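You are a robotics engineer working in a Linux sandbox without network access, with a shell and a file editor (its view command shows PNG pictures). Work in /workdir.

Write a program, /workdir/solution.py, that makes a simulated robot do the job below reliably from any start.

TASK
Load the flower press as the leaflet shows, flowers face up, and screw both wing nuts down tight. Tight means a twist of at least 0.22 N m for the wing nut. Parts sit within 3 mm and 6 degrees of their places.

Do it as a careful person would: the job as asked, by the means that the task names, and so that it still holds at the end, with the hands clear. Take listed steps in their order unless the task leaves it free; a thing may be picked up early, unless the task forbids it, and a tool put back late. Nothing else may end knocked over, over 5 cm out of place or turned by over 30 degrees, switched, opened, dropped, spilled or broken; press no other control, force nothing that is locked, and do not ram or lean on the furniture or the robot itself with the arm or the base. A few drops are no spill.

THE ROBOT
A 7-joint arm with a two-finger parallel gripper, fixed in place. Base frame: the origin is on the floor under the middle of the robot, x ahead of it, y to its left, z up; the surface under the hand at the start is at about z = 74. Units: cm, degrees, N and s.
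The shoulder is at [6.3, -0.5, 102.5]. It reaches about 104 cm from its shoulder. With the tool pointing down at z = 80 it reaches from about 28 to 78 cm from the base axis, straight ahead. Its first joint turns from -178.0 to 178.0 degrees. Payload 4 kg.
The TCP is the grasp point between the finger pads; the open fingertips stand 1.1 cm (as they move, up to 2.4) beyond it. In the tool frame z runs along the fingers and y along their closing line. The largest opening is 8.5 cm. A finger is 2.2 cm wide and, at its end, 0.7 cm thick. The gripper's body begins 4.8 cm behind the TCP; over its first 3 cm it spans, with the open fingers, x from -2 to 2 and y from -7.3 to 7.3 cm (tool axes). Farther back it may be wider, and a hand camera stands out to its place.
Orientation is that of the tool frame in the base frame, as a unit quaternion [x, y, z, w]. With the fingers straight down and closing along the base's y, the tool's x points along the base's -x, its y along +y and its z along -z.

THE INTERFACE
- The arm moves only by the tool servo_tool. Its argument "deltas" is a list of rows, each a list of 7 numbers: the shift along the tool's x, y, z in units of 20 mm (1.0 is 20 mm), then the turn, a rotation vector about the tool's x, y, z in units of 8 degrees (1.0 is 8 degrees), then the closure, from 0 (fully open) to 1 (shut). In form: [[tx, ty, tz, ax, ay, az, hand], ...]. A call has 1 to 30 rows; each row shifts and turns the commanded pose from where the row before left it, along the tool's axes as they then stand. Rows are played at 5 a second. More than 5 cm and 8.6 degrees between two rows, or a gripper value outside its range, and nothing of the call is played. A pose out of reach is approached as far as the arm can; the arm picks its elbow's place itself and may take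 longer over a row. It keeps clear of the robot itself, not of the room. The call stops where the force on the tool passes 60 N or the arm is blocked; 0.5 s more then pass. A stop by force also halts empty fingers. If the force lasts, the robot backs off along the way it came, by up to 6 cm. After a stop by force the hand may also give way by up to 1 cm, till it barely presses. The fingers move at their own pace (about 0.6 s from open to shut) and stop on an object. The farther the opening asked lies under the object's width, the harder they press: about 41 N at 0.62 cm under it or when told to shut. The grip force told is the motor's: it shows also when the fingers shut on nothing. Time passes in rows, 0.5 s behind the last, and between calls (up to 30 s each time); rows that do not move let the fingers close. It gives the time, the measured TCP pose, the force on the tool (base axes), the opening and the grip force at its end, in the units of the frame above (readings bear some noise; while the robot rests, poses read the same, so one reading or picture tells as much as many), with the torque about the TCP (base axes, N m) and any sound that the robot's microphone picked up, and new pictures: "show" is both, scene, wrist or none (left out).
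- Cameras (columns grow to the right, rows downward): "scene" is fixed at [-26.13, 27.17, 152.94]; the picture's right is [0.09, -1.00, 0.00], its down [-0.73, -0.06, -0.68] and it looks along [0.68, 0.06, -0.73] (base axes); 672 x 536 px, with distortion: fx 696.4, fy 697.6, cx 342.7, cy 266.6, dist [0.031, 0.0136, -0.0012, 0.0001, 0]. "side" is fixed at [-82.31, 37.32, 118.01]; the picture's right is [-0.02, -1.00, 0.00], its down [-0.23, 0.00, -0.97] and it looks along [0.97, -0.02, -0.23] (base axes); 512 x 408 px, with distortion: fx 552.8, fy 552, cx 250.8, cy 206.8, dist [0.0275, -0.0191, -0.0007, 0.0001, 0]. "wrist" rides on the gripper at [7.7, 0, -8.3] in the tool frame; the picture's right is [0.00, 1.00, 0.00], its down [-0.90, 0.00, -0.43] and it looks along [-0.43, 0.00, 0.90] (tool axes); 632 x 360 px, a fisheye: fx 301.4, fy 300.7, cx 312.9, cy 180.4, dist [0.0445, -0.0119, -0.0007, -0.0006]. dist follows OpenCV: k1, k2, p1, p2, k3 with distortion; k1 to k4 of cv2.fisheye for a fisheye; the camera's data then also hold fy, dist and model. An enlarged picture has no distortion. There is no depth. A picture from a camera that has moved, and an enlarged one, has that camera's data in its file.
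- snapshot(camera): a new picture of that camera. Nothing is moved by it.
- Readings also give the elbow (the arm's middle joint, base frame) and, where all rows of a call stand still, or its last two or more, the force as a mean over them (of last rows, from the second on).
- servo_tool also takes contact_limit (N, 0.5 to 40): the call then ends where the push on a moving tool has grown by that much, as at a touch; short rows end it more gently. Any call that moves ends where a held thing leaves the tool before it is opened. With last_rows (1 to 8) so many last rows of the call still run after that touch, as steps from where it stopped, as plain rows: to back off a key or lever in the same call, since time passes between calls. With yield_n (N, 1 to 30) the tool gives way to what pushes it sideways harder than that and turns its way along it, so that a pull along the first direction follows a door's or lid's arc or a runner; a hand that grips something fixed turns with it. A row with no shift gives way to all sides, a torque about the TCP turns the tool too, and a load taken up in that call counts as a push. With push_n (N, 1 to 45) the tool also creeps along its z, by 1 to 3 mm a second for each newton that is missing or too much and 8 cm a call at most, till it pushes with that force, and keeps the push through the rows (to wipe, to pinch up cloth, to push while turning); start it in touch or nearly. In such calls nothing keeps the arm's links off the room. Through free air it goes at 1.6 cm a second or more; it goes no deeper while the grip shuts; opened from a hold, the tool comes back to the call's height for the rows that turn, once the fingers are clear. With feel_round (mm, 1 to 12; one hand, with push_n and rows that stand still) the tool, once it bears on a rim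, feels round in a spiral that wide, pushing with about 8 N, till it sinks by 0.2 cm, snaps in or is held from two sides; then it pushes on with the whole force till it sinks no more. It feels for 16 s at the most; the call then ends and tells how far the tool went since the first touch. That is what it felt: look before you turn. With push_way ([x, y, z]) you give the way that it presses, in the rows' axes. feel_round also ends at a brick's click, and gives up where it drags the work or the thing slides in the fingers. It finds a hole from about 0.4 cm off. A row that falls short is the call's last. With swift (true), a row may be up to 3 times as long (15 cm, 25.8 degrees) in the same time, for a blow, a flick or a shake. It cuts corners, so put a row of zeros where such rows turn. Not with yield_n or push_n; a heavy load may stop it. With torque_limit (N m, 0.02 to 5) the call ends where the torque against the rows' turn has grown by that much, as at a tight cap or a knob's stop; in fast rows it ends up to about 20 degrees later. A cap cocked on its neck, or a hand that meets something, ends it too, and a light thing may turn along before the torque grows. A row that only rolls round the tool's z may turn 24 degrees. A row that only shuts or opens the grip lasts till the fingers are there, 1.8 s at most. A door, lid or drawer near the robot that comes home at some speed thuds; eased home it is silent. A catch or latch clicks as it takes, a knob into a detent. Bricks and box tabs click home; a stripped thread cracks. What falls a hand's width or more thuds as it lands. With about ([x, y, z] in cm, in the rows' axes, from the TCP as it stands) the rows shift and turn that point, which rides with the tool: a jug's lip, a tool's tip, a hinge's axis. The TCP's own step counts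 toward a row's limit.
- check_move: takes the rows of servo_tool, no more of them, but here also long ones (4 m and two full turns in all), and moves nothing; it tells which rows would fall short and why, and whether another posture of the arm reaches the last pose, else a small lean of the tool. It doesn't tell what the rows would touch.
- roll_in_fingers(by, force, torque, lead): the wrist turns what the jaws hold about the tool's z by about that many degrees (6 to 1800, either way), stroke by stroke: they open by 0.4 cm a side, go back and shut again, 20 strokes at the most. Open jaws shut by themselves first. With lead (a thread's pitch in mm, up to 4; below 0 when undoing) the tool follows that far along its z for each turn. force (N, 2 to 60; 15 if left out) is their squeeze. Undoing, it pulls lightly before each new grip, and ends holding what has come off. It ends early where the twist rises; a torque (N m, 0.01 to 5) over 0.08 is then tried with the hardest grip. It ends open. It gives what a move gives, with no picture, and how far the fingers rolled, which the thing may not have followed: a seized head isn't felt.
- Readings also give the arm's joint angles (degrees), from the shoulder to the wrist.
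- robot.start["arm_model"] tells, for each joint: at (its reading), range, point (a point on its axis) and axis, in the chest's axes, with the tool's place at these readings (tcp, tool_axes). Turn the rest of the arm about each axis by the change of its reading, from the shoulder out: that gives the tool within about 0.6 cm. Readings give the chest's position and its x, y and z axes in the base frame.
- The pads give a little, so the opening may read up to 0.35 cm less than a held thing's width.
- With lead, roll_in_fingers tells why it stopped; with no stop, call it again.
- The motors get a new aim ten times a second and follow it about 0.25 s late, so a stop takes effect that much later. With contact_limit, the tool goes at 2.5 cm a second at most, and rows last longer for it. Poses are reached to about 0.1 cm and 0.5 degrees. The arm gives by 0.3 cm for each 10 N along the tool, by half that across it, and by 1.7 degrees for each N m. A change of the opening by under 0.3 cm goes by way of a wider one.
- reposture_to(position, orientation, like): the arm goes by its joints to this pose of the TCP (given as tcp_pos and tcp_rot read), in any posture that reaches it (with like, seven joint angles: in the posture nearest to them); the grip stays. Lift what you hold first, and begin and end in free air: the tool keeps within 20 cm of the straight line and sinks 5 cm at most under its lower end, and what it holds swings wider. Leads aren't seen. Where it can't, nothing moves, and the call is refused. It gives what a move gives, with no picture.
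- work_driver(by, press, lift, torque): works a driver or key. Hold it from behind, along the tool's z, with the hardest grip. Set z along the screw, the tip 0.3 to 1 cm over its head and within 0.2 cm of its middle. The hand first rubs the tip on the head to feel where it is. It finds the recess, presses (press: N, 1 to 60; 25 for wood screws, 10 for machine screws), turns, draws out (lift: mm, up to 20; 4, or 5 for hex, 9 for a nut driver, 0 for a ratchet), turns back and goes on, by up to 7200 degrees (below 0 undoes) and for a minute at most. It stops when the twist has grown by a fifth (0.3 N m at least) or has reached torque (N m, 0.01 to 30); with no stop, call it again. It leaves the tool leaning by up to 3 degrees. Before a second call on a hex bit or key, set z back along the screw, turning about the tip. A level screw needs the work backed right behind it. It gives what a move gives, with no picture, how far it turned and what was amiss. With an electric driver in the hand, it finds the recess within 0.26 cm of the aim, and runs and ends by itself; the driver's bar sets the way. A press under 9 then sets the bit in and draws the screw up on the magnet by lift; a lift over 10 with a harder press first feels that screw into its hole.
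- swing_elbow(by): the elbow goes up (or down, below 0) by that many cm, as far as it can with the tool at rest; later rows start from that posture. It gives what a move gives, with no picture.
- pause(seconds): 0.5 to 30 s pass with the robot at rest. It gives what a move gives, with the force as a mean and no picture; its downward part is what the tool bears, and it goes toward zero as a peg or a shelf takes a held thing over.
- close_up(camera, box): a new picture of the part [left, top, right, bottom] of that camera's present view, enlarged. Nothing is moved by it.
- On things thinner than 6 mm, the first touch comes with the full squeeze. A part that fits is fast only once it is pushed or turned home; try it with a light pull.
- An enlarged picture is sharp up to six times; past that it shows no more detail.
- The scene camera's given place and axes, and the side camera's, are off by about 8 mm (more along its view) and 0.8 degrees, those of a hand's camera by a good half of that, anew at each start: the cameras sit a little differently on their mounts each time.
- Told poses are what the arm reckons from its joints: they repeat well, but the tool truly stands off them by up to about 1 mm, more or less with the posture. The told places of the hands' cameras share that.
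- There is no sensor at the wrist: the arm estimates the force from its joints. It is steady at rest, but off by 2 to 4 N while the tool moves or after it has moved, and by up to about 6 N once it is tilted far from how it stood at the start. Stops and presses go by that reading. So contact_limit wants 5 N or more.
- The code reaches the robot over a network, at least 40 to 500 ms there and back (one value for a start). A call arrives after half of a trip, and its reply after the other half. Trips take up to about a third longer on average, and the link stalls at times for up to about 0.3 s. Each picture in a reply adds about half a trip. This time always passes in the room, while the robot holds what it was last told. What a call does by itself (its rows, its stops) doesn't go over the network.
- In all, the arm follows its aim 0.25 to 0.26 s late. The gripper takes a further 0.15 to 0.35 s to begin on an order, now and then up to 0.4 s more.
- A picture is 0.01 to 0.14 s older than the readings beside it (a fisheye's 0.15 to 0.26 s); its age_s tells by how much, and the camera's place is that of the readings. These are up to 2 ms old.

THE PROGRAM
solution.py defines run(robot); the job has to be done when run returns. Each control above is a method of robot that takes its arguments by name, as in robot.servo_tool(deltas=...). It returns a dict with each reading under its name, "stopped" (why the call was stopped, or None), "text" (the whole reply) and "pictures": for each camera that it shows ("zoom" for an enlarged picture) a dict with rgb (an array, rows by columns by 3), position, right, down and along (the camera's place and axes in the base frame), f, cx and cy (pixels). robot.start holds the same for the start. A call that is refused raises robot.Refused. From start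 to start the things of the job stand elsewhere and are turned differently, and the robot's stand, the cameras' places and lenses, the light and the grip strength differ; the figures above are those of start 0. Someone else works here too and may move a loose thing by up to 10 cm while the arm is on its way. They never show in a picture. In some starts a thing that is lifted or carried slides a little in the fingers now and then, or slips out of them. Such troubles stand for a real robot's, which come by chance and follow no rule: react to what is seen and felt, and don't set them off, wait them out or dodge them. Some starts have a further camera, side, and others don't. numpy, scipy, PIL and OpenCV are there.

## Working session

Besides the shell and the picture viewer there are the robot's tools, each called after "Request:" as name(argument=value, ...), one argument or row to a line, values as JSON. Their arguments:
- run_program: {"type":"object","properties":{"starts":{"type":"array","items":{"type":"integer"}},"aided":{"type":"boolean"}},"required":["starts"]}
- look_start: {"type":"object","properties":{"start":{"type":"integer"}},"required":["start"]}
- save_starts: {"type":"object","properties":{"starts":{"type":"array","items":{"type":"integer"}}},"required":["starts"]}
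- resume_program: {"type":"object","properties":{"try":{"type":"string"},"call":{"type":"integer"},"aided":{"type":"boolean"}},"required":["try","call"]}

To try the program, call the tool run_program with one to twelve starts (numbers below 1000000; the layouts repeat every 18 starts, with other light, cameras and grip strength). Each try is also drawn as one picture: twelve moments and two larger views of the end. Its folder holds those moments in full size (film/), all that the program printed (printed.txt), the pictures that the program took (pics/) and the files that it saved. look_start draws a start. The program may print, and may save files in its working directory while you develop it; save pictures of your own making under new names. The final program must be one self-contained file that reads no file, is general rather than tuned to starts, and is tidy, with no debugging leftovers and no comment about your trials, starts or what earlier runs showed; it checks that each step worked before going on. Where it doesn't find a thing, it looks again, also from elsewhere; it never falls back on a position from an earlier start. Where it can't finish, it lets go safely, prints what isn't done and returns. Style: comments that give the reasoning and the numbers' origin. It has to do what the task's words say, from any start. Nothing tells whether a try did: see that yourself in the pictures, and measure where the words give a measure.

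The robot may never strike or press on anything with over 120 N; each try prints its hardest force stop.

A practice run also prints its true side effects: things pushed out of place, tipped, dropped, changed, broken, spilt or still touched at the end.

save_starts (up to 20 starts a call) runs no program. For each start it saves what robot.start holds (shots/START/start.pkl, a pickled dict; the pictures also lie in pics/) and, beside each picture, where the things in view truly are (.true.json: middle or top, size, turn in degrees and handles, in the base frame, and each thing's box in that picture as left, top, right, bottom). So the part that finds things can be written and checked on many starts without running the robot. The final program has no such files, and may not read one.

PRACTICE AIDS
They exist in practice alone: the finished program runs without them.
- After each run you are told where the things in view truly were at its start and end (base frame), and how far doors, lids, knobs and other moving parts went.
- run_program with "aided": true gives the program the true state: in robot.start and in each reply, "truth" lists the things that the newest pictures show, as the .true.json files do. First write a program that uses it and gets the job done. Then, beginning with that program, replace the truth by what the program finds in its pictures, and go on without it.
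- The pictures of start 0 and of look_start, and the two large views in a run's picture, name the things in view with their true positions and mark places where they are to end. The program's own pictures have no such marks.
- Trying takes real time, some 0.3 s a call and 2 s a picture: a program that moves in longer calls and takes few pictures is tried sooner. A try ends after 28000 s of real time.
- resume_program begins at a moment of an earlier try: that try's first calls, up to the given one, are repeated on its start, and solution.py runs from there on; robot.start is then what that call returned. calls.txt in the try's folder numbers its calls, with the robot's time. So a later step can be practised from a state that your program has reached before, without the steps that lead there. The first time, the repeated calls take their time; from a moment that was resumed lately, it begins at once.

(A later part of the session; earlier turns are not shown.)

```bash
cd /workdir; cat src/d_finding.py src/e_arm.py
```

```text
# ---------------------------------------------------------------- finding things without knowing where they are

def overhead(view, image, frame, half, cell):
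    """The image as seen from straight above, on a square in the frame's plane; and where that is in sight."""
    ticks = np.arange(-half, half + cell / 2, cell)
    points = apply(frame, np.dstack([*np.meshgrid(ticks, ticks), np.zeros((len(ticks),) * 2)]))
    shown = view.shows(points[::3, ::3].reshape(-1, 3)).reshape(points[::3, ::3].shape[:2])
    shown = cv2.resize(shown.astype(np.uint8), points.shape[:2], interpolation=cv2.INTER_NEAREST)
    return sample(image, view.project(points)), shown


def peaks(score, least, apart):
    """The rows and columns of the score's best places, best first, no two within so many cells."""
    score, found = score * (score >= cv2.dilate(score, np.ones((5, 5)))), []
    while score.max() > least and len(found) < 16:
        row, column = np.unravel_index(score.argmax(), score.shape)
        found.append((row, column))
        cv2.circle(score, (int(column), int(row)), apart, 0, -1)
    return found


def find_plates(view, frame, half):
    """Frames on the upper faces of 15 x 5 cm plates with two dark holes that lie near the frame's plane."""
    cell = 0.2
    image, shown = overhead(view, view.contrast(0.8), frame, half, cell)
    size, middle = shown.shape, (len(shown) - 1) / 2
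    brightness = image[..., 0]
    hole = np.tanh((cv2.blur(brightness, (9, 9)) - cv2.blur(brightness, (3, 3))).clip(0) / 0.25)
    hole = cv2.dilate(hole, np.ones((5, 5))) * shown

    def at(values, x, y):
        return np.roll(values, (-round(y / cell), -round(x / cell)), axis=(0, 1))

    def step(values, x, y):
        aside = np.sign([x, y]) * 0.5
        return np.tanh(np.linalg.norm(at(values, x + aside[0], y + aside[1])
                                      - at(values, x - aside[0], y - aside[1]), axis=2) / 0.4)

    best, angles = np.zeros(size, np.float32), np.zeros(size)
    for angle in range(0, 180, 5):
        warp = cv2.getRotationMatrix2D((middle, middle), angle, 1)
        turned, holes = cv2.warpAffine(image, warp, size), cv2.warpAffine(hole, warp, size)
        lengthwise, crosswise = cv2.blur(turned, (65, 3)), cv2.blur(turned, (3, 19))
        sides = step(lengthwise, 0, 2.5) + step(lengthwise, 0, -2.5) + step(crosswise, 7.5, 0) + step(crosswise, -7.5, 0)
        score = sides / 4 * np.sqrt(np.minimum(at(holes, STUD_X, 0), at(holes, -STUD_X, 0)))
        score = cv2.warpAffine(score, warp, size, flags=cv2.WARP_INVERSE_MAP | cv2.INTER_LINEAR)
        angles[score > best] = angle
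        best = np.maximum(best, score)
    return [frame @ level(((column - middle) * cell, (row - middle) * cell, 0), angles[row, column])
            for row, column in peaks(best, 0.4, 20)]


def board_from_plates(plates, z):
    """The board's frame that puts most of these plates on its risers, and how many that are."""
    places, risers = np.array([plate[:2, 3] for plate in plates]), raised(np.array(RISERS), 0)
    best = (None, 0)
    for plate, riser in itertools.product(plates, risers):
        frame = level((*plate[:2, 3], z), heading(plate[:3, 0]))
        if frame[:2, 1] @ frame[:2, 3] < 0:
            frame = frame @ turn(EZ, 180)
        frame = frame @ shift(*-riser)
        for tolerance in (4.0, 2.0):  # a plate's own heading is good to 3 degrees, or 3 cm at the other column
            gaps = np.linalg.norm(places[:, None] - apply(frame, risers)[:, :2], axis=2)
            near = gaps.min(axis=1) < tolerance
            seen, known = places[near] @ [1, 1j], risers[gaps.argmin(axis=1)[near], :2] @ [1, 1j]
            if near.sum() > 1:
                rotation = np.vdot(known - known.mean(), seen - seen.mean())
                origin = seen.mean() - np.exp(1j * np.angle(rotation)) * known.mean()
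                frame = level((origin.real, origin.imag, z), np.degrees(np.angle(rotation)))
        # Only a column with both its end risers taken tells the rows apart.
        if near.sum() > best[1] and np.ptp(known.imag) > 20:
            best = (frame, near.sum())
    return best


def plate_looks(view, face):
    """Of a plate's upper face: log brightness, log red/green, log green/blue, and how much pattern it bears."""
    def logs(xs, ys):
        points = raised(np.array(list(itertools.product(xs, ys))), 0)
        return np.log(sample(view.rgb, view.project(apply(face, points))[None])[0] + 5)

    r, g, b = np.median(logs(np.arange(-7, 7.1, 0.5), (-2.05, 2.05)), axis=0)
    middle = logs(np.arange(-4, 4.1, 0.2), np.arange(-1.4, 1.5, 0.2))
    off_colour = np.linalg.norm(np.diff(middle) - [g - r, b - g], axis=1) > 0.15
    return np.array([(r + g + b) / 3, r - g, g - b, min(off_colour.mean(), 0.1)])


def sight_plates(views, frame, half):
    """For each plate that the views show near this plane: a list of (view, pose of its upper face, looks)."""
    plates = []
    for view in views:
        for face in find_plates(view, frame, half):
            fits = []
            for name in ("felt pad", "lid"):
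                at = search(SHAPES[name], face @ shift(z=-THICKNESS[name]), view, [0.3, 0.3, 0.9, 0, 0, 3], 0.15)
                at, share = fit(SHAPES[name], at, [view], 0.25, [1, 1, 1, 5, 5, 5])
                fits.append((share, at @ shift(z=THICKNESS[name])))
                if share < 0.35:
                    break
            share, face = max(fits, key=lambda entry: entry[0])
            if share > 0.65 and view.shows(apply(face, raised(rectangle(-6, 6, -2, 2), 0))).all():
                face = face if face[:3, 0] @ frame[:3, 0] > 0 else face @ turn(EZ, 180)
                same = [seen for seen in plates if distance(seen[0][1], face) < 2.5]
                if not same:
                    plates.append([(view, face, plate_looks(view, face))])
                elif same[0][-1][0] is not view:
                    same[0].append((view, face, plate_looks(view, face)))
    return plates


def find_fallen(views, name, frame, others):
    """Likely poses, the best first, of the upper face of such a plate that lies at any slant.

    It is sought most closely round the frame's origin: poses are drawn by lot, and the best are bettered by
    ever smaller steps. A pose is good where the plate's colour just inside its outline gives way to another;
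    that counts for little where one of the other plates, which are known, accounts for it.
    """
    border = np.array([(x, y, 0, np.sign(y)) for x in np.arange(-6, 6.1, 1.5) for y in (-2.5, 2.5)]
                      + [(x, y, np.sign(x), 0) for x in (-7.5, 7.5) for y in (-1.4, 0, 1.4)])
    colour, lots = 2.5 * np.array(LOOKS[name][:2], np.float32), np.random.default_rng(0)

    unexplained = [np.ones(view.rgb.shape[:2], np.float32) for view in views]
    for (view, mask), other in itertools.product(zip(views, unexplained), others):
        cv2.fillConvexPoly(mask, cv2.convexHull(view.project(apply(other.at, other.shape.corners)).astype(np.int32)), 0.4)

    def poses_of(values):
        poses = np.tile(np.eye(4), (len(values), 1, 1))
        poses[:, :3, :3] = Rotation.from_euler("xyz", values[:, 3:], degrees=True).as_matrix()
        poses[:, :3, 3] = values[:, :3]
        return frame @ poses

    def merit(values, margin):
        poses, merits = poses_of(values), []
        points = moved(poses, raised(np.vstack([border[:, :2] + way * margin * border[:, 2:] for way in (-1, 1)]), 0))
        for view, mask in zip(views, unexplained):
            image = view.contrast(round(max(1, 0.4 * margin * view.pixels_per_cm(frame[:3, 3]))))
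            pixels = view.project(points)
            inner, outer = np.split(sample(image, pixels), 2, axis=1)
            bleached = np.clip(inner[..., 1:] @ colour / (colour @ colour + 1e-6), 0.5, 1.3)[..., None] * colour
            own = np.exp(-np.square((inner[..., 1:] - bleached) / 0.35).sum(axis=2)) * sample(mask, pixels[:, :len(border)])
            merits.append((own * np.tanh(np.linalg.norm(inner - outer, axis=2) / 0.3)).mean(axis=1))
        return np.sort(merits, axis=0)[-4:].mean(axis=0)  # any place shows in four views or more

    values = lots.uniform(-1, 1, (60000, 6)) ** [3, 3, 4, 3, 3, 1] * [30, 30, 6, 85, 60, 90]
    values[:, 2] += np.abs(np.sin(np.radians(values[:, 3:5]))) @ [2.5, 7.5] + 0.3  # no corner is under the board
    seeds = []
    for value in values[np.argsort(-np.concatenate([merit(some, 0.9) for some in np.split(values, 6)]))[:3000]]:
        if len(seeds) < 24 and all(np.abs((value - seed) / [3, 3, 3, 40, 15, 20]).max() > 1 for seed in seeds):
            seeds.append(value)
    for margin in np.geomspace(0.9, 0.15, 16):
        steps = lots.normal(size=(len(seeds), 100, 6)) * np.linspace(0, margin, 100)[:, None] * [1, 1, 1, 22, 8, 8]
        tried = np.array(seeds)[:, None] + steps
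        merits = merit(tried.reshape(-1, 6), margin).reshape(len(seeds), -1)
        seeds = tried[np.arange(len(seeds)), merits.argmax(axis=1)]
    return poses_of(seeds[np.argsort(-merits.max(axis=1))])


def fit_plate(name, at, views, reach):
    """As fit, for a plate in the four views that show most of it; its z is made to point up."""
    views = sorted(views, key=lambda view: -len(view.edge_points(SHAPES[name], at)[0]))[:4]
    at, share = fit(SHAPES[name], at, views, reach, [1, 1, 1, 10, 5, 5])
    return levelled(at if at[2, 2] > 0 else at @ shift(z=THICKNESS[name]) @ turn(EX, 180)), share


def tint(view, name):
    """For each pixel, how brassy (for a nut) or how red (for a buffer) it is: 0.5 on the part, 0.1 on wood."""
    r, g, b = np.moveaxis(cv2.GaussianBlur(view.rgb, (0, 0), 0.8) + 8, 2, 0)
    return (g - b) / (g + b) if name == "wing nut" else (r - g) / (r + g)


def likeness(view, name, frame, half, cell):
    """For each cell of the overhead square, how much it looks like the middle of such a small part."""
    if name != "washer":
        image, shown = overhead(view, tint(view, name), frame, half, cell)
        return shown * (cv2.GaussianBlur(image, (0, 0), 0.25 / cell) - cv2.GaussianBlur(image, (0, 0), 1.5 / cell) / 2)
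    # Steel takes any brightness, so a washer is known by an edge all round its rim and another round its hole.
    image, shown = overhead(view, view.contrast(0.8), frame, half, cell)

    def edge_round(radius, width):
        steps = [np.roll(image, np.round(way * (radius + width) / cell).astype(int), axis=(0, 1))
                 - np.roll(image, np.round(way * (radius - width) / cell).astype(int), axis=(0, 1))
                 for way in circle(1, corners=12)]
        return np.tanh(np.linalg.norm(steps, axis=3) / 0.3).mean(axis=0)

    plain = 1 - edge_round(RING_RADIUS + 0.65, 0.2)
    return shown * edge_round(RING_RADIUS, 0.25) ** 2 * np.sqrt(edge_round(0.33, 0.3) * plain) * np.exp(
        -cv2.GaussianBlur(np.linalg.norm(image[..., 1:], axis=2), (0, 0), 0.4 / cell)) * 0.8


def find_small(views, name, frame, half):
    """The places where such a part seems to lie, the likeliest first."""
    cell = 0.125
    # Heights are not known yet, so a part's place differs by about 1 cm from view to view.
    scores = np.sort([cv2.dilate(likeness(view, name, frame, half, cell), np.ones((9, 9))) for view in views], axis=0)
    score = cv2.GaussianBlur(scores[-2:].mean(axis=0), (0, 0), 2)
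    return [apply(frame, (column * cell - half, row * cell - half, 0)) for row, column in peaks(score, 0.19, 18)]


def meeting_point(views, pixels):
    """The point nearest to the lines of sight through these pixels."""
    across = [np.eye(3) - np.outer(*[unit(view.ray(pixel))] * 2) for view, pixel in zip(views, pixels)]
    return np.linalg.solve(sum(across), sum(part @ view.eye for part, view in zip(across, views)))


class Silhouette:
    """The brassy or red patch nearest to a point, to compare with what a shape would cover."""
    SIZE, PER_CM = 64, 13

    def __init__(self, view, name, point):
        self.view, self.scale = view, self.PER_CM / view.pixels_per_cm(point)
        image = tint(view, name)
        mask = (image > max(0.27, 0.6 * np.percentile(image, 99))).astype(np.uint8)
        if name == "wing nut":  # brass that mirrors the lamp is white, and the hub's top is up to 0.7 cm from a wing
            near = cv2.distanceTransform(1 - mask, cv2.DIST_L2, 3) < 0.8 * view.pixels_per_cm(point)
            mask |= near & (view.rgb[..., 1] > np.clip(1.2 * np.percentile(view.rgb[..., 1], 85), 200, 240))
        mask = cv2.morphologyEx(mask, cv2.MORPH_CLOSE, np.ones((5, 5)))
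        outlines = cv2.findContours(mask, cv2.RETR_EXTERNAL, cv2.CHAIN_APPROX_NONE)[0]
        outlines = [line[:, 0] for line in outlines if 0.8 < cv2.contourArea(line) / view.pixels_per_cm(point) ** 2 < 7]
        if not outlines:
            raise Setback(f"no {name} where one seemed to be")
        outline = min(outlines, key=lambda line: np.linalg.norm(line.mean(axis=0) - view.project(point)))
        self.mask, self.middle = self.centred([outline])

    def centred(self, outlines):
        """The area within the outlines as a small mask round its centroid, and that centroid."""
        middle = np.vstack(outlines).mean(axis=0)
        for _ in range(2):
            mask = np.zeros((self.SIZE,) * 2, np.uint8)
            for outline in outlines:
                cv2.fillPoly(mask, [(((outline - middle) * self.scale + self.SIZE / 2) * 16).astype(np.int32)], 1, shift=4)
            moments = cv2.moments(mask)
            middle = middle + (np.array([moments["m10"], moments["m01"]]) / moments["m00"] - self.SIZE / 2) / self.scale
        return mask, middle

    def compare(self, shape, at):
        """The overlap with the shape once their centroids meet, and where the shape's middle then shows."""
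        mask, middle = self.centred([cv2.convexHull(self.view.project(apply(at, solid.corners)).astype(np.float32))[:, 0]
                                     for solid in shape.solids])
        overlap = np.count_nonzero(mask & self.mask) / np.count_nonzero(mask | self.mask)
        return overlap, self.view.project(apply(at, shape.middle)) + self.middle - middle


def poses_by_silhouette(views, name, point):
    """A few poses of a nut or buffer, lying any way up, that would give its patches in two views."""
    shape = SHAPES[name]
    patches = [Silhouette(view, name, point) for view in views]
    middle = meeting_point(views, [patch.middle for patch in patches])

    def judged(attitude):
        overlaps, pixels = zip(*[patch.compare(shape, shift(*middle) @ attitude @ shift(*-shape.middle))
                                 for patch in patches])
        return np.mean(overlaps), pixels, attitude

    def best(attitudes):
        return sorted(map(judged, attitudes), key=lambda entry: -entry[0])

    nut = name == "wing nut"  # a ring looks the same turned about its axis or upside down
    spins = range(0, 180, 20) if nut else [0]
    ranked = best(turn(EZ, way) @ turn(EY, tilt) @ turn(EZ, spin) for tilt in range(0, 181 if nut else 91, 18)
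                  for way in np.linspace(0, 360, int(20 * np.sin(np.radians(tilt))) + 1, endpoint=False)
                  for spin in spins)
    poses = []
    for entry in ranked[:5] + best(turn(EZ, spin) for spin in spins)[:1]:
        for step in (8, 8, 4, 4, 2):
            entry = best([entry[2]] + [entry[2] @ turn(axis, way) for axis in np.eye(3) for way in (-step, step)])[0]
        poses.append((shift(*meeting_point(views, entry[1])) @ entry[2] @ shift(*-shape.middle), entry[0]))
    return poses


def small_pose(views, name, place):
    """The exact pose of the small part that two close-ups show near this place."""
    shape = SHAPES[name]
    if name == "washer":
        rings = [search(shape, level(place), view, [1.2, 1.2, 0, 0, 0, 0], 0.06) for view in views]
        middle = meeting_point(views, [view.project(ring[:3, 3] + 0.2 * EZ) for view, ring in zip(views, rings)])
        guesses = [(level(middle - 0.2 * EZ), 0)]
    else:
        guesses = poses_by_silhouette(views, name, place)
    spread = [1, 1, 1, 20, 20, 20 * (name == "wing nut")]
    fits = [(*fit(shape, at, views, 0.2, spread), overlap) for at, overlap in guesses]
    at = max(fits, key=lambda entry: entry[1] + entry[2])[0]
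    # Two views tell which way up it lies. But the arm's error of up to 1 mm differs between them, so its
    # size in a single view gives the better height.
    at, share = best_of(fit(shape, at, [view], 0.2, spread) for view in views)
    if share < SEEN:
        raise Setback(f"the {name} does not show clearly")
    if name in RINGS:  # a ring has no heading of its own: its x is laid level
        at = at if at[2, 2] > 0 else at @ shift(z=THICKNESS[name]) @ turn(EX, 180)
        at = at @ turn(EZ, heading((np.cross(EZ, at[:3, 2]) if tilt_of(at) > 5 else EX) @ at[:3, :3]))
    return levelled(at)


def undistorted(picture):
    """A fixed camera's picture as a View."""
    f, cx, cy = picture["f"], picture["cx"], picture["cy"]
    lens = np.array([[f, 0, cx], [0, picture.get("fy", f), cy], [0, 0, 1]])
    rgb = cv2.undistort(picture["rgb"], lens, np.asarray(picture.get("dist", np.zeros(5)), float), None,
                        np.array([[f, 0, cx], [0, f, cy], [0, 0, 1]]))
    return View({**picture, "rgb": rgb}, told_camera(picture))


def told_camera(picture):
    axes = np.column_stack([picture["right"], picture["down"], picture["along"]])
    return pose(Rotation.from_matrix(axes).as_matrix(), picture["position"])


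def solve_mount(sightings):
    """The hand camera's true mount, but for its place along the tool, from plates seen in several views.

    sightings are those of sight_plates. With the right mount, every view of a plate puts it at one level place.
    """
    marks = raised(rectangle(-STUD_X, STUD_X, -1.5, 1.5), 0)

    def mount(values):
        return shift(values[0], values[1], 0) @ TOLD_MOUNT @ pose(Rotation.from_rotvec(values[2:5] / 50).as_matrix())

    def misses(values):
        rows = []
        for seen, (x, y, z, angle) in zip(sightings, values[5:].reshape(-1, 4)):
            points = apply(level(seen[0][1][:3, 3] + [x, y, z], heading(seen[0][1][:3, 0]) + angle), marks)
            for view, at, _ in seen:
                true_to_told = view.camera @ inverse(view.tool @ mount(values))
                rows.append(view.project(apply(true_to_told, points)) - view.project(apply(at, marks)))
        return np.concatenate(rows).ravel()

    solved = least_squares(misses, np.zeros(5 + 4 * len(sightings)), loss="soft_l1", f_scale=0.3)
    return mount(solved.x), np.median(np.abs(solved.fun))


# ---------------------------------------------------------------- the arm

class Setback(Exception):
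    """A step did not work; it may at another try."""


class Arm:
    """Moves the tool to poses and takes close-ups with the hand camera."""
    STILL = [np.zeros(6)] * 3  # the arm creeps on for half a second, and a picture is 0.25 s older than its pose

    def __init__(self, robot):
        self.robot, self.reading = robot, robot.start
        self.lens = robot.start["pictures"]["wrist"]
        self.mount, self.white = TOLD_MOUNT, np.ones(3)
        self.skews = []  # by how much the tool's places by the pictures' data differ from its readings
        self.asked_gap = OPEN
        model = robot.start["arm_model"]
        points = np.array(model["point"] + [model["tcp"]]) + robot.start["chest position"]
        self.shoulder = np.append(points[0, :2], points[1, 2])
        self.upper_arm, self.forearm, self.hand = (np.linalg.norm(points[i + 2] - points[i]) for i in (1, 3, 5))

    @property
    def tool(self):
        skew = np.median(self.skews or [np.zeros(3)], axis=0)
        return pose(Rotation.from_quat(self.reading["tcp_rot"]).as_matrix(), self.reading["tcp_pos"] + skew)

    @property
    def gap(self):
        return self.reading["finger_gap"]

    @property
    def gripping(self):
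        """Empty fingers read under 0.7 N, unless they have shut on each other."""
        return self.reading["grip_force"] > 1 and self.gap > 0.12

    def posture(self, place, fingers):
        """With the elbow up: the tool's pose when the wrist is not rolled, and the forearm's axes."""
        out = place - self.hand * fingers - self.shoulder
        reach, sideways = np.linalg.norm(out), unit(np.cross(EZ, out))
        lift = np.arccos(np.clip((self.upper_arm ** 2 + reach ** 2 - self.forearm ** 2)
                                 / (2 * self.upper_arm * reach), -1, 1))
        along = unit(out - self.upper_arm * apply(turn(sideways, -np.degrees(lift)), unit(out)))
        forearm = pose(np.column_stack([np.cross(along, sideways), -sideways, along]))
        return shift(*place) @ least_turn(along, fingers) @ forearm, forearm

    def roll(self, tool):
        """What the wrist's two rolling joints make together at this pose, clockwise about the tool's z."""
        return heading((inverse(self.posture(tool[:3, 3], tool[:3, 2])[0]) @ tool)[:3, 0])

    def drawn_in(self, tool):
        """The pose, shifted on the level as far as the elbow needs: it sets the wrist 24.3 to 73.5 cm out."""
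        out = tool[:3, 3] - self.hand * tool[:3, 2] - self.shoulder
        limits = np.sqrt(np.maximum(np.array([25.6, self.upper_arm + self.forearm - 1.3]) ** 2 - out[2] ** 2, 18 ** 2))
        return shift(*unit(out[:2]) * np.clip(np.linalg.norm(out[:2]), *limits) - out[:2]) @ tool

    def at_height(self, tool, z):
        return self.drawn_in(shift(z=z - tool[2, 3]) @ tool)

    def reaches(self, tool, roll=150):
        """Whether the pose leaves room in the elbow, in the wrist's bend (up to 117) and in its roll (175)."""
        if distance(self.drawn_in(tool), tool) > 1e-6:
            return False
        fingers = tool[:3, 2] @ self.posture(tool[:3, 3], tool[:3, 2])[1][:3, :3]
        bend, both = angle_between(fingers, EZ), self.roll(tool)
        first = wrap(heading(fingers), 180) if bend > 10 else 0  # the first of the two sets the way of the bend
        return bend < 108 and abs(both) < roll and abs(both - first) < roll

    def path(self, start, end, stride):
        """Poses along a straight line, eased at both ends, that roll the way round that the last joint can."""
        swing = Rotation.from_matrix(least_turn(start[:3, 2], end[:3, 2])[:3, :3]).as_rotvec()
        rolls = self.roll(start), self.roll(end)
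        shares, poses = np.linspace(0, 1, 21), []

        def between(share):
            place = start[:3, 3] + share * (end[:3, 3] - start[:3, 3])
            fingers = Rotation.from_rotvec(share * swing).apply(start[:3, 2])
            tool = self.posture(place, fingers)[0] @ turn(EZ, rolls[0] + share * (rolls[1] - rolls[0]))
            return self.drawn_in(tool) if 0.001 < share < 0.999 and distance(start, end) > 6 else tool

        steps = np.array([row_between(between(a), between(b)) for a, b in zip(shares, shares[1:])])
        rows = np.maximum(np.linalg.norm(steps[:, :3], axis=1) * 2 / stride, np.linalg.norm(steps[:, 3:], axis=1))
        rows = np.append(0, np.cumsum(rows + 1e-9))
        count = int(np.ceil(rows[-1])) + (rows[-1] > 2)
        lengths = np.array([0.5] + [1] * (count - 2) + [0.5] if count > 2 else [1] * count)
        for done in np.cumsum(lengths) / lengths.sum():
            poses.append(between(np.interp(done * rows[-1], rows, shares)))
        return poses

    def ask(self, control, **arguments):
        try:
            return getattr(self.robot, control)(**arguments)
        except self.robot.Refused as refusal:
            raise Setback(f"the robot refused a call ({refusal})") from refusal

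    def play(self, rows, **options):
        """Plays rows of six numbers with the grip as it is asked; says whether they were cut short."""
        closure = float(np.clip(1 - self.asked_gap / OPEN, 0, 1))
        rows = [[*map(float, row), closure] for row in rows]
        for first in range(0, len(rows), 30):
            self.reading = self.ask("servo_tool", deltas=rows[first:first + 30], **options)
            if self.reading["stopped"]:
                return True
        return False

    def follow(self, poses, **options):
        poses = [self.tool, *poses]
        return self.play([row_between(a, b) for a, b in zip(poses, poses[1:])] + self.STILL, **options)

    def go(self, *targets, stride=4.5):
        """Through free air, by way of these poses."""
        poses = [self.tool]
        for target in targets:
            poses += self.path(poses[-1], target, stride)
        self.follow(poses[1:])
        if distance(self.tool, targets[-1]) > 1 or angle_between(self.tool[:3, 0], targets[-1][:3, 0]) > 3:
            raise Setback(f"the arm stopped short ({self.reading['stopped']})")

    def stand_up(self):
        """If the elbow is out to the side, brings it up, as this class reckons with; that is done high in the air."""
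        for aside, (out, up) in itertools.product((0, 20, -20), ((38, 8), (30, 12), (46, 4))):
            if abs(self.reading["joint angles"][2]) > 50:
                way = heading(self.tool[:3, 3] - self.shoulder) + aside
                tool = pointing_down(self.shoulder + apply(turn(EZ, way), (out, 0, up)), way)
                with contextlib.suppress(Setback):
                    self.reading = self.ask("reposture_to", position=tool[:3, 3].tolist(), like=[way, 15, 0, 85, 0, 80, 0],
                                            orientation=Rotation.from_matrix(tool[:3, :3]).as_quat().tolist())

    def creep(self, target, stride=0.4, limit=7):
        """Slowly to the target, or to a touch on the way; says whether it touched."""
        return self.follow(self.path(self.tool, target, stride), contact_limit=limit)

    def settle(self, target, within=0.04, tries=6):
        """The joints stick and slip by about 1 mm at the tool, so what is missing is asked for again."""
        for _ in range(tries):
            missing = row_between(self.tool, target)
            if np.linalg.norm(self.tool[:2, 3] - target[:2, 3]) < within and np.abs(missing).max() < 0.05:
                return
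            self.play([0.7 * missing] + self.STILL[1:])

    def roll_by(self, degrees, step=22.5, **options):
        """Turns the tool about its own z, clockwise; says whether that was cut short."""
        count = int(np.ceil(abs(degrees) / step + 1e-9))
        return self.play([[0, 0, 0, 0, 0, degrees / count / 8]] * count, **options)

    def grip(self, gap):
        self.asked_gap = gap
        self.play([np.zeros(6)])

    def look(self, point, radius):
        """A close-up of a ball of this radius round the point."""
        local = apply(inverse(self.tool @ self.mount), point)
        lens = np.array([[self.lens["f"], 0, self.lens["cx"]], [0, self.lens["fy"], self.lens["cy"]], [0, 0, 1]])
        pixel = cv2.fisheye.projectPoints(local[None, None], np.zeros(3), np.zeros(3), lens,
                                          np.asarray(self.lens["dist"], float))[0].ravel()
        size = np.array(self.lens["rgb"].shape[1::-1])
        half = max(40, self.lens["f"] * np.arctan(radius / np.linalg.norm(local)))
        pixel = np.clip(pixel, 0, size)
        corners = np.clip([pixel - half, pixel + half], 0, size)
        picture = self.ask("close_up", camera="wrist", box=corners.ravel().astype(int).tolist())["pictures"]["zoom"]
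        view = self.view(picture)
        self.skews.append(view.tool[:3, 3] - self.reading["tcp_pos"])
        return view

    def view(self, picture):
        """A close-up as a View, with the camera's mount and colour cast as they are known by now."""
        tool = told_camera(picture) @ inverse(TOLD_MOUNT)
        view = View({**picture, "rgb": picture["rgb"] / self.white}, tool @ self.mount, tool,
                    [solid.placed(tool) for solid in finger_solids(self.gap) + hand_solids(self.gap)[:4]])
        view.picture = picture
        return view


def row_between(a, b):
    """The step from pose a to pose b in servo_tool's units: 2 cm and 8 degrees."""
    step = inverse(a) @ b
    return np.append(step[:3, 3] / 2, np.degrees(Rotation.from_matrix(step[:3, :3]).as_rotvec()) / 8)
```

```bash
cd /workdir; cat src/f_planning.py src/h_nuts.py
```

```text
# ---------------------------------------------------------------- keeping clear, and choosing a grasp

class Part:
    def __init__(self, name, at):
        self.name, self.at, self.shape = name, at, SHAPES[name]

    @property
    def middle(self):
        return apply(self.at, self.shape.middle)

    @property
    def solids(self):
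        return [solid.placed(self.at) for solid in self.shape.solids]


@functools.lru_cache(maxsize=None)
def hand_points(*gaps):
    """Points on the fingers' ends (close together) and on the rest of the hand, at each of these openings."""
    return (np.vstack([solid.skin(0.25) for gap in gaps for solid in finger_solids(gap)]),
            np.vstack([solid.skin(1.2) for solid in hand_solids(max(gaps)) + hand_solids(min(gaps))[:2]]))


class Ground:
    """How high things stand over each millimetre of the board and of the table round it."""
    CELL, HALF = 0.1, 50

    def __init__(self, board, solids):
        self.to_board, self.maps = inverse(board), {}
        self.heights = np.full((round(2 * self.HALF / self.CELL) + 1,) * 2, -BOARD_THICK, np.float32)
        for solid in solids:
            solid = solid.placed(self.to_board)
            (left, right), (top, bottom) = self.cells(np.array([solid.corners.min(axis=0), solid.corners.max(axis=0)]))
            columns, rows = np.meshgrid(np.arange(left, right + 1), np.arange(top, bottom + 1))
            feet = raised(np.column_stack([columns.ravel(), rows.ravel()]) * self.CELL - self.HALF, 0)
            enter, leave = solid.crossing(feet, feet + EZ)
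            self.heights[rows, columns] = np.maximum(self.heights[rows, columns],
                                                     np.where(enter < leave, leave, -np.inf).reshape(rows.shape))

    def cells(self, points):
        return np.clip(np.rint((points[:, :2] + self.HALF) / self.CELL).astype(int), 0, len(self.heights) - 1).T

    def lifts(self, at, points, berth):
        """How far each point, set at this pose, must rise to be over all that stands within berth cm of it."""
        if berth not in self.maps:
            size = 2 * round(berth / self.CELL) + 1
            self.maps[berth] = cv2.dilate(self.heights, cv2.getStructuringElement(cv2.MORPH_ELLIPSE, (size, size)))
        points = apply(self.to_board @ at, points)
        columns, rows = self.cells(points)
        return self.maps[berth][rows, columns] - points[:, 2]

    def lift(self, at, points, berth):
        return float(self.lifts(at, points, berth).max())

    def hand_lift(self, tool, *gaps):
        """The fingers' ends may come within 1 mm of things; the rest of the hand, less well known, within 8."""
        fingers, rest = hand_points(*gaps)
        return max(self.lift(tool, fingers, 0.1), self.lift(tool, rest, 0.8) + 0.4)


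class Hold:
    """A part in the hand: its pose in the tool frame, its width there, and the opening that frees it."""

    def __init__(self, name, at, width, opening):
        self.name, self.at, self.width, self.opening, self.shape = name, at, width, opening, SHAPES[name]

    def tool(self, at):
        """The tool's pose that puts the part at this one."""
        return at @ inverse(self.at)

    def lift(self, ground, at):
        return ground.hand_lift(self.tool(at), self.width, self.opening)

    def resting(self, lean):
        """The part's attitude when it is set upright but for so many degrees, by which the hand leans less."""
        return turn(unit(np.cross(self.at[2, :3], -EZ)), lean)

    def lean_left(self):
        """The least tilt at which the part gets near a flat surface before the hand does; None if it would topple.

        A nut falls back on its foot from 45 degrees, and a ring from 67; the limits leave 20 degrees of that.
        """
        fingers, rest = hand_points(self.width, self.opening)
        for lean in range(0, 25 if self.name == "wing nut" else 49, 8):
            tool, foot = self.tool(self.resting(lean)), apply(self.resting(lean), self.shape.corners)[:, 2].min()
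            lowest = min(apply(tool, fingers)[:, 2].min(), apply(tool, rest)[:, 2].min() - 0.9)
            if lowest > foot - self.drop and angle_between(tool[:3, 2], -EZ) < 56:
                return lean
        return None

    @property
    def drop(self):
        """From how high the part may be let go: a nut must not bounce over."""
        return 0.3 if self.name == "wing nut" else 0.7


def jaws(name):
    """The ways to take a part, in its frame.

    Each is (closing direction, width, where the pads bear: that line's middle and half its height, how far the
    fingertips should pass that middle, a cost).
    """
    if name == "wing nut":
        return [(EY, 2 * HUB_RADIUS, 0.4 * EZ, 0.4, 0.25, 0), (EX, WING_SPAN, 1.35 * EZ, 0.24, 0.8, 0.9)]
    half = THICKNESS[name] / 2
    if name in PLATES:
        # Taking it off its middle, or askew, brings a far plate within reach. Askew, its lower edge is the one
        # that the fingertips have to pass.
        return [(apply(turn(EX, skew), EY), 5.0,
                 apply(shift(x, 0, half) @ turn(EX, skew), -2.5 * abs(np.sin(np.radians(skew))) * EZ),
                 half, half + 0.4, abs(x) / 6 + abs(skew) / 8)
                for x in (0, -1.6, 1.6, -3.2, 3.2, -4.8, 4.8, -6.4, 6.4) for skew in range(-28, 29, 4)]
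    ways = [(apply(turn(EZ, angle), EX), 2 * RING_RADIUS, half * EZ, half, 0.3 if name == "buffer" else 0.35, 0)
            for angle in range(0, 180, 15)]
    return ways + [(EZ, 2 * half, half * EZ, 0, 0.55, 1.5)]


def attitudes(part, closing):
    """Tool axes that close along this direction of the part: square to the part, and leaning in steps."""
    for y in (part.at[:3, :3] @ closing, -part.at[:3, :3] @ closing):
        if abs(y[2]) < 0.65:
            down, square = (unit(way - (way @ y) * y) for way in (-EZ, -part.at[:3, 2]))
            for z in [square] + [apply(turn(y, lean), down) for lean in range(-56, 57, 7)]:
                if z @ down > 0.4:
                    yield pose(np.column_stack([np.cross(y, z), y, z]))


def choose_grasp(part, arm, ground, next_step):
    """The best Hold on the part that the arm reaches and that keeps the hand clear, with the tool's pose; or None.

    next_step(hold) tells what it costs to go on from that hold; it is never below 0.
    """
    options = []
    for closing, width, middle, half, depth, cost in jaws(part.name):
        for attitude in attitudes(part, closing):
            tool = shift(*apply(part.at, middle)) @ attitude
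            if arm.reaches(tool @ shift(z=-2)):
                cost_here = (cost + (angle_between(tool[:3, 2], -EZ) / 45) ** 2 + (arm.roll(tool) / 300) ** 2
                             + angle_between(tool[:3, 2], -part.at[:3, 2]) / 200
                             + angle_between(tool[:3, 0], arm.tool[:3, 0]) / 1000)
                options.append((cost_here, tool, width, np.outer(np.linspace(-half, half, 5), part.at[:3, 2]), depth))
    best, best_cost = None, np.inf
    for cost, centred, width, line, depth in sorted(options, key=lambda option: option[0]):
        if cost >= best_cost:
            break
        line, shifts = line @ centred[:3, :3], []
        for aside, deep, spare in itertools.product((0, -0.35, 0.35, -0.7, 0.7, -0.85, 0.85), np.arange(depth, -0.2, -0.05), (1.1, 0.6)):
            # How well the pads cover the line: a point of it counts in full from 3 mm inside their edge.
            cover = np.clip(np.minimum(deep - line[:, 2], 1.1 - np.abs(line[:, 0] + aside)) / 0.3, 0, 1).mean()
            if cover > 0.15:
                shifts.append((2 * (1 - cover) + abs(aside) + (depth - deep) + (spare < 1) / 2, aside, deep, spare))
        room = {}  # how deep the fingers can go at each place and opening, as far as is known
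        for extra, aside, deep, spare in sorted(shifts):
            if cost + extra >= best_cost:
                break
            if deep > room.get((aside, spare), np.inf):
                continue
            tool, gaps = centred @ shift(-aside, 0, deep - fingertip(width)), (width, width + spare)
            lift = ground.hand_lift(tool, *gaps)
            if lift > -0.02:
                room[aside, spare] = deep - lift
                continue
            if arm.reaches(tool) and ground.hand_lift(tool @ shift(z=-3), *gaps) < 0:
                # The fingertips are rounded and would ride up on a thin part, so there they bear on what it lies on.
                tool = tool @ shift(z=float(np.clip(0.3 - deep, 0, 0.15)))
                hold = Hold(part.name, inverse(tool) @ part.at, *gaps)
                if hold.at[2, 2] > 0 and part.name in ("buffer", "washer"):  # either face of a ring may be its top
                    part_flipped = shift(z=THICKNESS[part.name]) @ turn(EX, 180)
                    hold.at = hold.at @ part_flipped
                total = cost + extra + next_step(hold)
                if total < best_cost:
                    best, best_cost = (hold, tool), total
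            break
    return best

    # ------------------------------------------------------------ the wing nuts

    def start_nut(self, x):
        """Presses the held nut lightly on the stud's tip and turns it as far as the wrist goes; says whether it took."""
        arm, axis = self.arm, self.press @ shift(x)

        def turn_about_stud(degrees, **options):
            start = inverse(axis) @ arm.tool
            steps = np.linspace(0, degrees, int(abs(degrees) / 8) + 2)[1:]
            return arm.follow([axis @ turn(EZ, -step) @ start for step in steps], torque_limit=STOP_TWIST, **options)

        arm.creep(shift(z=-0.45) @ arm.tool, stride=0.15, limit=5)
        if not turn_about_stud(-2 * FIRST_ROLL - 6, push_n=5):
            with contextlib.suppress(Setback):
                at = self.find_nut(x, axis[2, 3] + STUD_TOP - 0.3)
                if at[2, 3] < axis[2, 3] + STUD_TOP - 0.12:  # the stud's tip is in its hole
                    self.held.at = inverse(arm.tool) @ at
                    return True
        turn_about_stud(FIRST_ROLL - arm.roll(arm.tool))  # off the thread again, or lifting it would lift the press
        return False

    def on_stud(self, at):
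        """Whether a nut at this pose sits square on a stud. It may then be on the thread, and must not be lifted."""
        x, y, z = apply(inverse(self.press), at[:3, 3])
        return tilt_of(at) < 8 and np.hypot(abs(x) - STUD_X, y) < 0.4 and z > STACK_TOP - 0.5

    def find_nut(self, x, z, view=None):
        """The pose of the nut that sits on this stud at about this height."""
        shape, place = SHAPES["wing nut"], np.append(self.seat(x)[:2, 3], z)
        view = view or self.arm.look(place + 0.8 * EZ, 3)
        # The arm's error changes by up to 2 mm as the wrist rolls, so the nut is also sought to the sides.
        at, share = best_of(fit(shape, search(shape, level(place, way), view, [0.21, 0.21, 0.51, 0, 0, 16], 0.1), [view],
                                0.15, [1, 1, 1, 5, 5, 20]) for way in range(0, 180, 30))
        if share < SEEN or not self.on_stud(at):
            raise Setback("the wing nut does not sit square on its stud")
        return at

    def stroke(self, x, at, end, step, **options):
        """Turns the nut by about half a turn, till the wrist's roll is at end; returns its pose and if it bound.

        The fingers take it by the hub, with the wings between them: where the hub slips, the pads' edges
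        drive the wings.
        """
        arm = self.arm
        tool = pointing_down((*self.seat(x)[:2, 3], at[2, 3] + 0.3 + fingertip(2 * HUB_RADIUS)), heading(at[:3, 0]))
        if not 60 <= (end - arm.roll(tool)) * np.sign(end) < 240:
            tool = tool @ turn(EZ, 180)
        if distance(arm.tool, tool) > 1:
            self.travel(shift(z=2.5) @ tool)
            arm.creep(tool)
        else:
            arm.roll_by(arm.roll(tool) - arm.roll(arm.tool))
        arm.settle(tool, within=0.07)
        arm.grip(0)
        if abs(arm.gap - 2 * HUB_RADIUS) > 0.6:
            raise Setback("the fingers did not close on the wing nut's hub")
        bound = arm.roll_by(end - arm.roll(arm.tool), step, **options)
        arm.grip(CLEAR_OF_WINGS)
        return self.find_nut(x, at[2, 3]), bound

    def tighten(self, x, at, stops=2):
        """Screws the nut down till the torque has stopped so many strokes in a row; returns its pose."""
        arm, in_a_row = self.arm, 0
        tip, washer = self.press[2, 3] + STUD_TOP, self.press[2, 3] + STACK_TOP
        arm.grip(CLEAR_OF_WINGS)
        for _ in range(26):  # the 0.9 cm of 1 mm thread take 18 half turns
            # While the nut is high it may not have taken yet, so it is pressed on. Near the washer the rows
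            # are short, as a stop takes effect 0.25 s late.
            press = {"push_n": 5} if at[2, 3] > tip - 0.22 else {}
            step = 22.5 if at[2, 3] > washer + 0.25 else 10
            at, bound = self.stroke(x, at, 90, step, torque_limit=STOP_TWIST, **press)
            in_a_row = in_a_row + 1 if bound else 0
            if in_a_row == stops and at[2, 3] < washer + 0.3:
                arm.go(shift(z=4) @ arm.tool)
                return at
            if in_a_row == 3:  # it binds before it is down, so it is undone, to be started anew
                for _ in range(int((tip - at[2, 3]) / 0.05)):
                    at = self.stroke(x, at, -90, 22.5)[0]
                in_a_row = 0
        raise Setback("the wing nut does not get tight")

    # ------------------------------------------------------------ the whole

    def make_fast(self, attempt, at=None):
        """Notes the next part as fitted if it is on its seat; a nut that is on its stud is screwed down first."""
        name, x = STEPS[len(self.fitted)]
        if name == "wing nut":
            if at is None:
                at = self.find_nut(x, self.seat(x)[2, 3] + 0.4, self.look_at_seat(x, 3, attempt))
            at = self.tighten(x, at)
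        else:
            at = self.check_seated(name, x, attempt)
        self.fitted.append(Part(name, at))
        self.in_work, self.tried = None, []

    def fit_next(self, *parts):
        name, x = STEPS[len(self.fitted)]
        parts = parts or [part for part in self.loose if part.name == name]
        if not parts:
            raise Setback(f"no {name} is in sight")
        part = min(parts, key=lambda part: np.linalg.norm(part.middle - self.seat(x)[:3, 3]) + tilt_of(part.at))
        for _ in range(4):
            self.in_work = part
            self.take(part, self.seat(x))
            if self.thread_on(x):
                return self.make_fast(0, self.let_go(0 if name == "wing nut" else 3).at)
            part = self.lay_down()
            if name not in PLATES:
                self.arm.grip(OPEN)
                part = self.inspect(name, part.middle)
            self.loose.append(part)
        raise Setback(f"the {name} cannot be held as it goes on")

    def free_hand(self):
        """Sets down what the fingers hold, if anything, and rises clear."""
        arm = self.arm
        if self.held and arm.gripping:
            arm.go(arm.drawn_in(shift(z=2) @ arm.tool), stride=1)
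            with contextlib.suppress(Setback):
                self.look_in_hand()
            self.lay_down()
        elif self.held:
            self.in_work = Part(self.held.name, arm.tool @ self.held.at)
        self.held = None
        if arm.reading["grip_force"] > 1:
            arm.grip(min(arm.gap + 1.1, OPEN))
        if self.board is not None and arm.tool[2, 3] < self.board[2, 3] + CLEAR_HEIGHT - 1:
            back = arm.drawn_in(arm.tool @ shift(z=-2.5))
            arm.go(back, arm.at_height(back, max(back[2, 3], self.board[2, 3] + CLEAR_HEIGHT)), stride=2)

    def try_again(self, attempt):
        """After a setback the part may be on its seat after all. If not, it is looked for, later with all the rest."""
        self.free_hand()
        with contextlib.suppress(Setback):
            return self.make_fast(attempt)
        self.free_hand()
        name, views = STEPS[len(self.fitted)][0], self.wide_views(attempt - 1)
        self.loose = [part for part in self.loose if part is not self.in_work]
        self.check_plates(views)
        for small in ("buffer", "washer", "wing nut"):
            if small == name or attempt % 3 == 0:
                self.note_small(views, small, attempt - 1)
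        if name in PLATES and sum(part.name == name for part in self.loose) < len(self.wanted([name])):
            return self.fit_next(self.note_fallen(views, name, self.in_work.middle if self.in_work else self.press[:3, 3]))
        self.fit_next()

    def check_first_nut(self, attempt):
        """Drawing down one end of the lid may slacken the nut at the other."""
        self.free_hand()
        at = self.find_nut(-STUD_X, self.fitted[-2].at[2, 3], self.look_at_seat(-STUD_X, 3, attempt))
        self.tighten(-STUD_X, at, stops=1)

    def load(self):
        self.find_board()
        insist(self.prepare, 3)
        while len(self.fitted) < len(STEPS):
            insist(lambda attempt: self.try_again(attempt) if attempt else self.fit_next(), TRIES)
        insist(self.check_first_nut, 3)


def insist(step, tries):
    """Calls step(attempt) till it works."""
    for attempt in range(tries):
        try:
            return step(attempt)
        except Setback as trouble:
            if attempt == tries - 1:
                raise
            print(f"Trying again: {trouble}.")


def run(robot):
    job = Job(robot)
    try:
        job.load()
        print("The press is loaded and both wing nuts are tight.")
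    except Setback as trouble:
        left = ", ".join(name for name, _ in STEPS[len(job.fitted):]) or "the last check of the first wing nut"
        print(f"Stopped: {trouble}. Not done: {left}.")
    with contextlib.suppress(Setback):
        job.free_hand()
```

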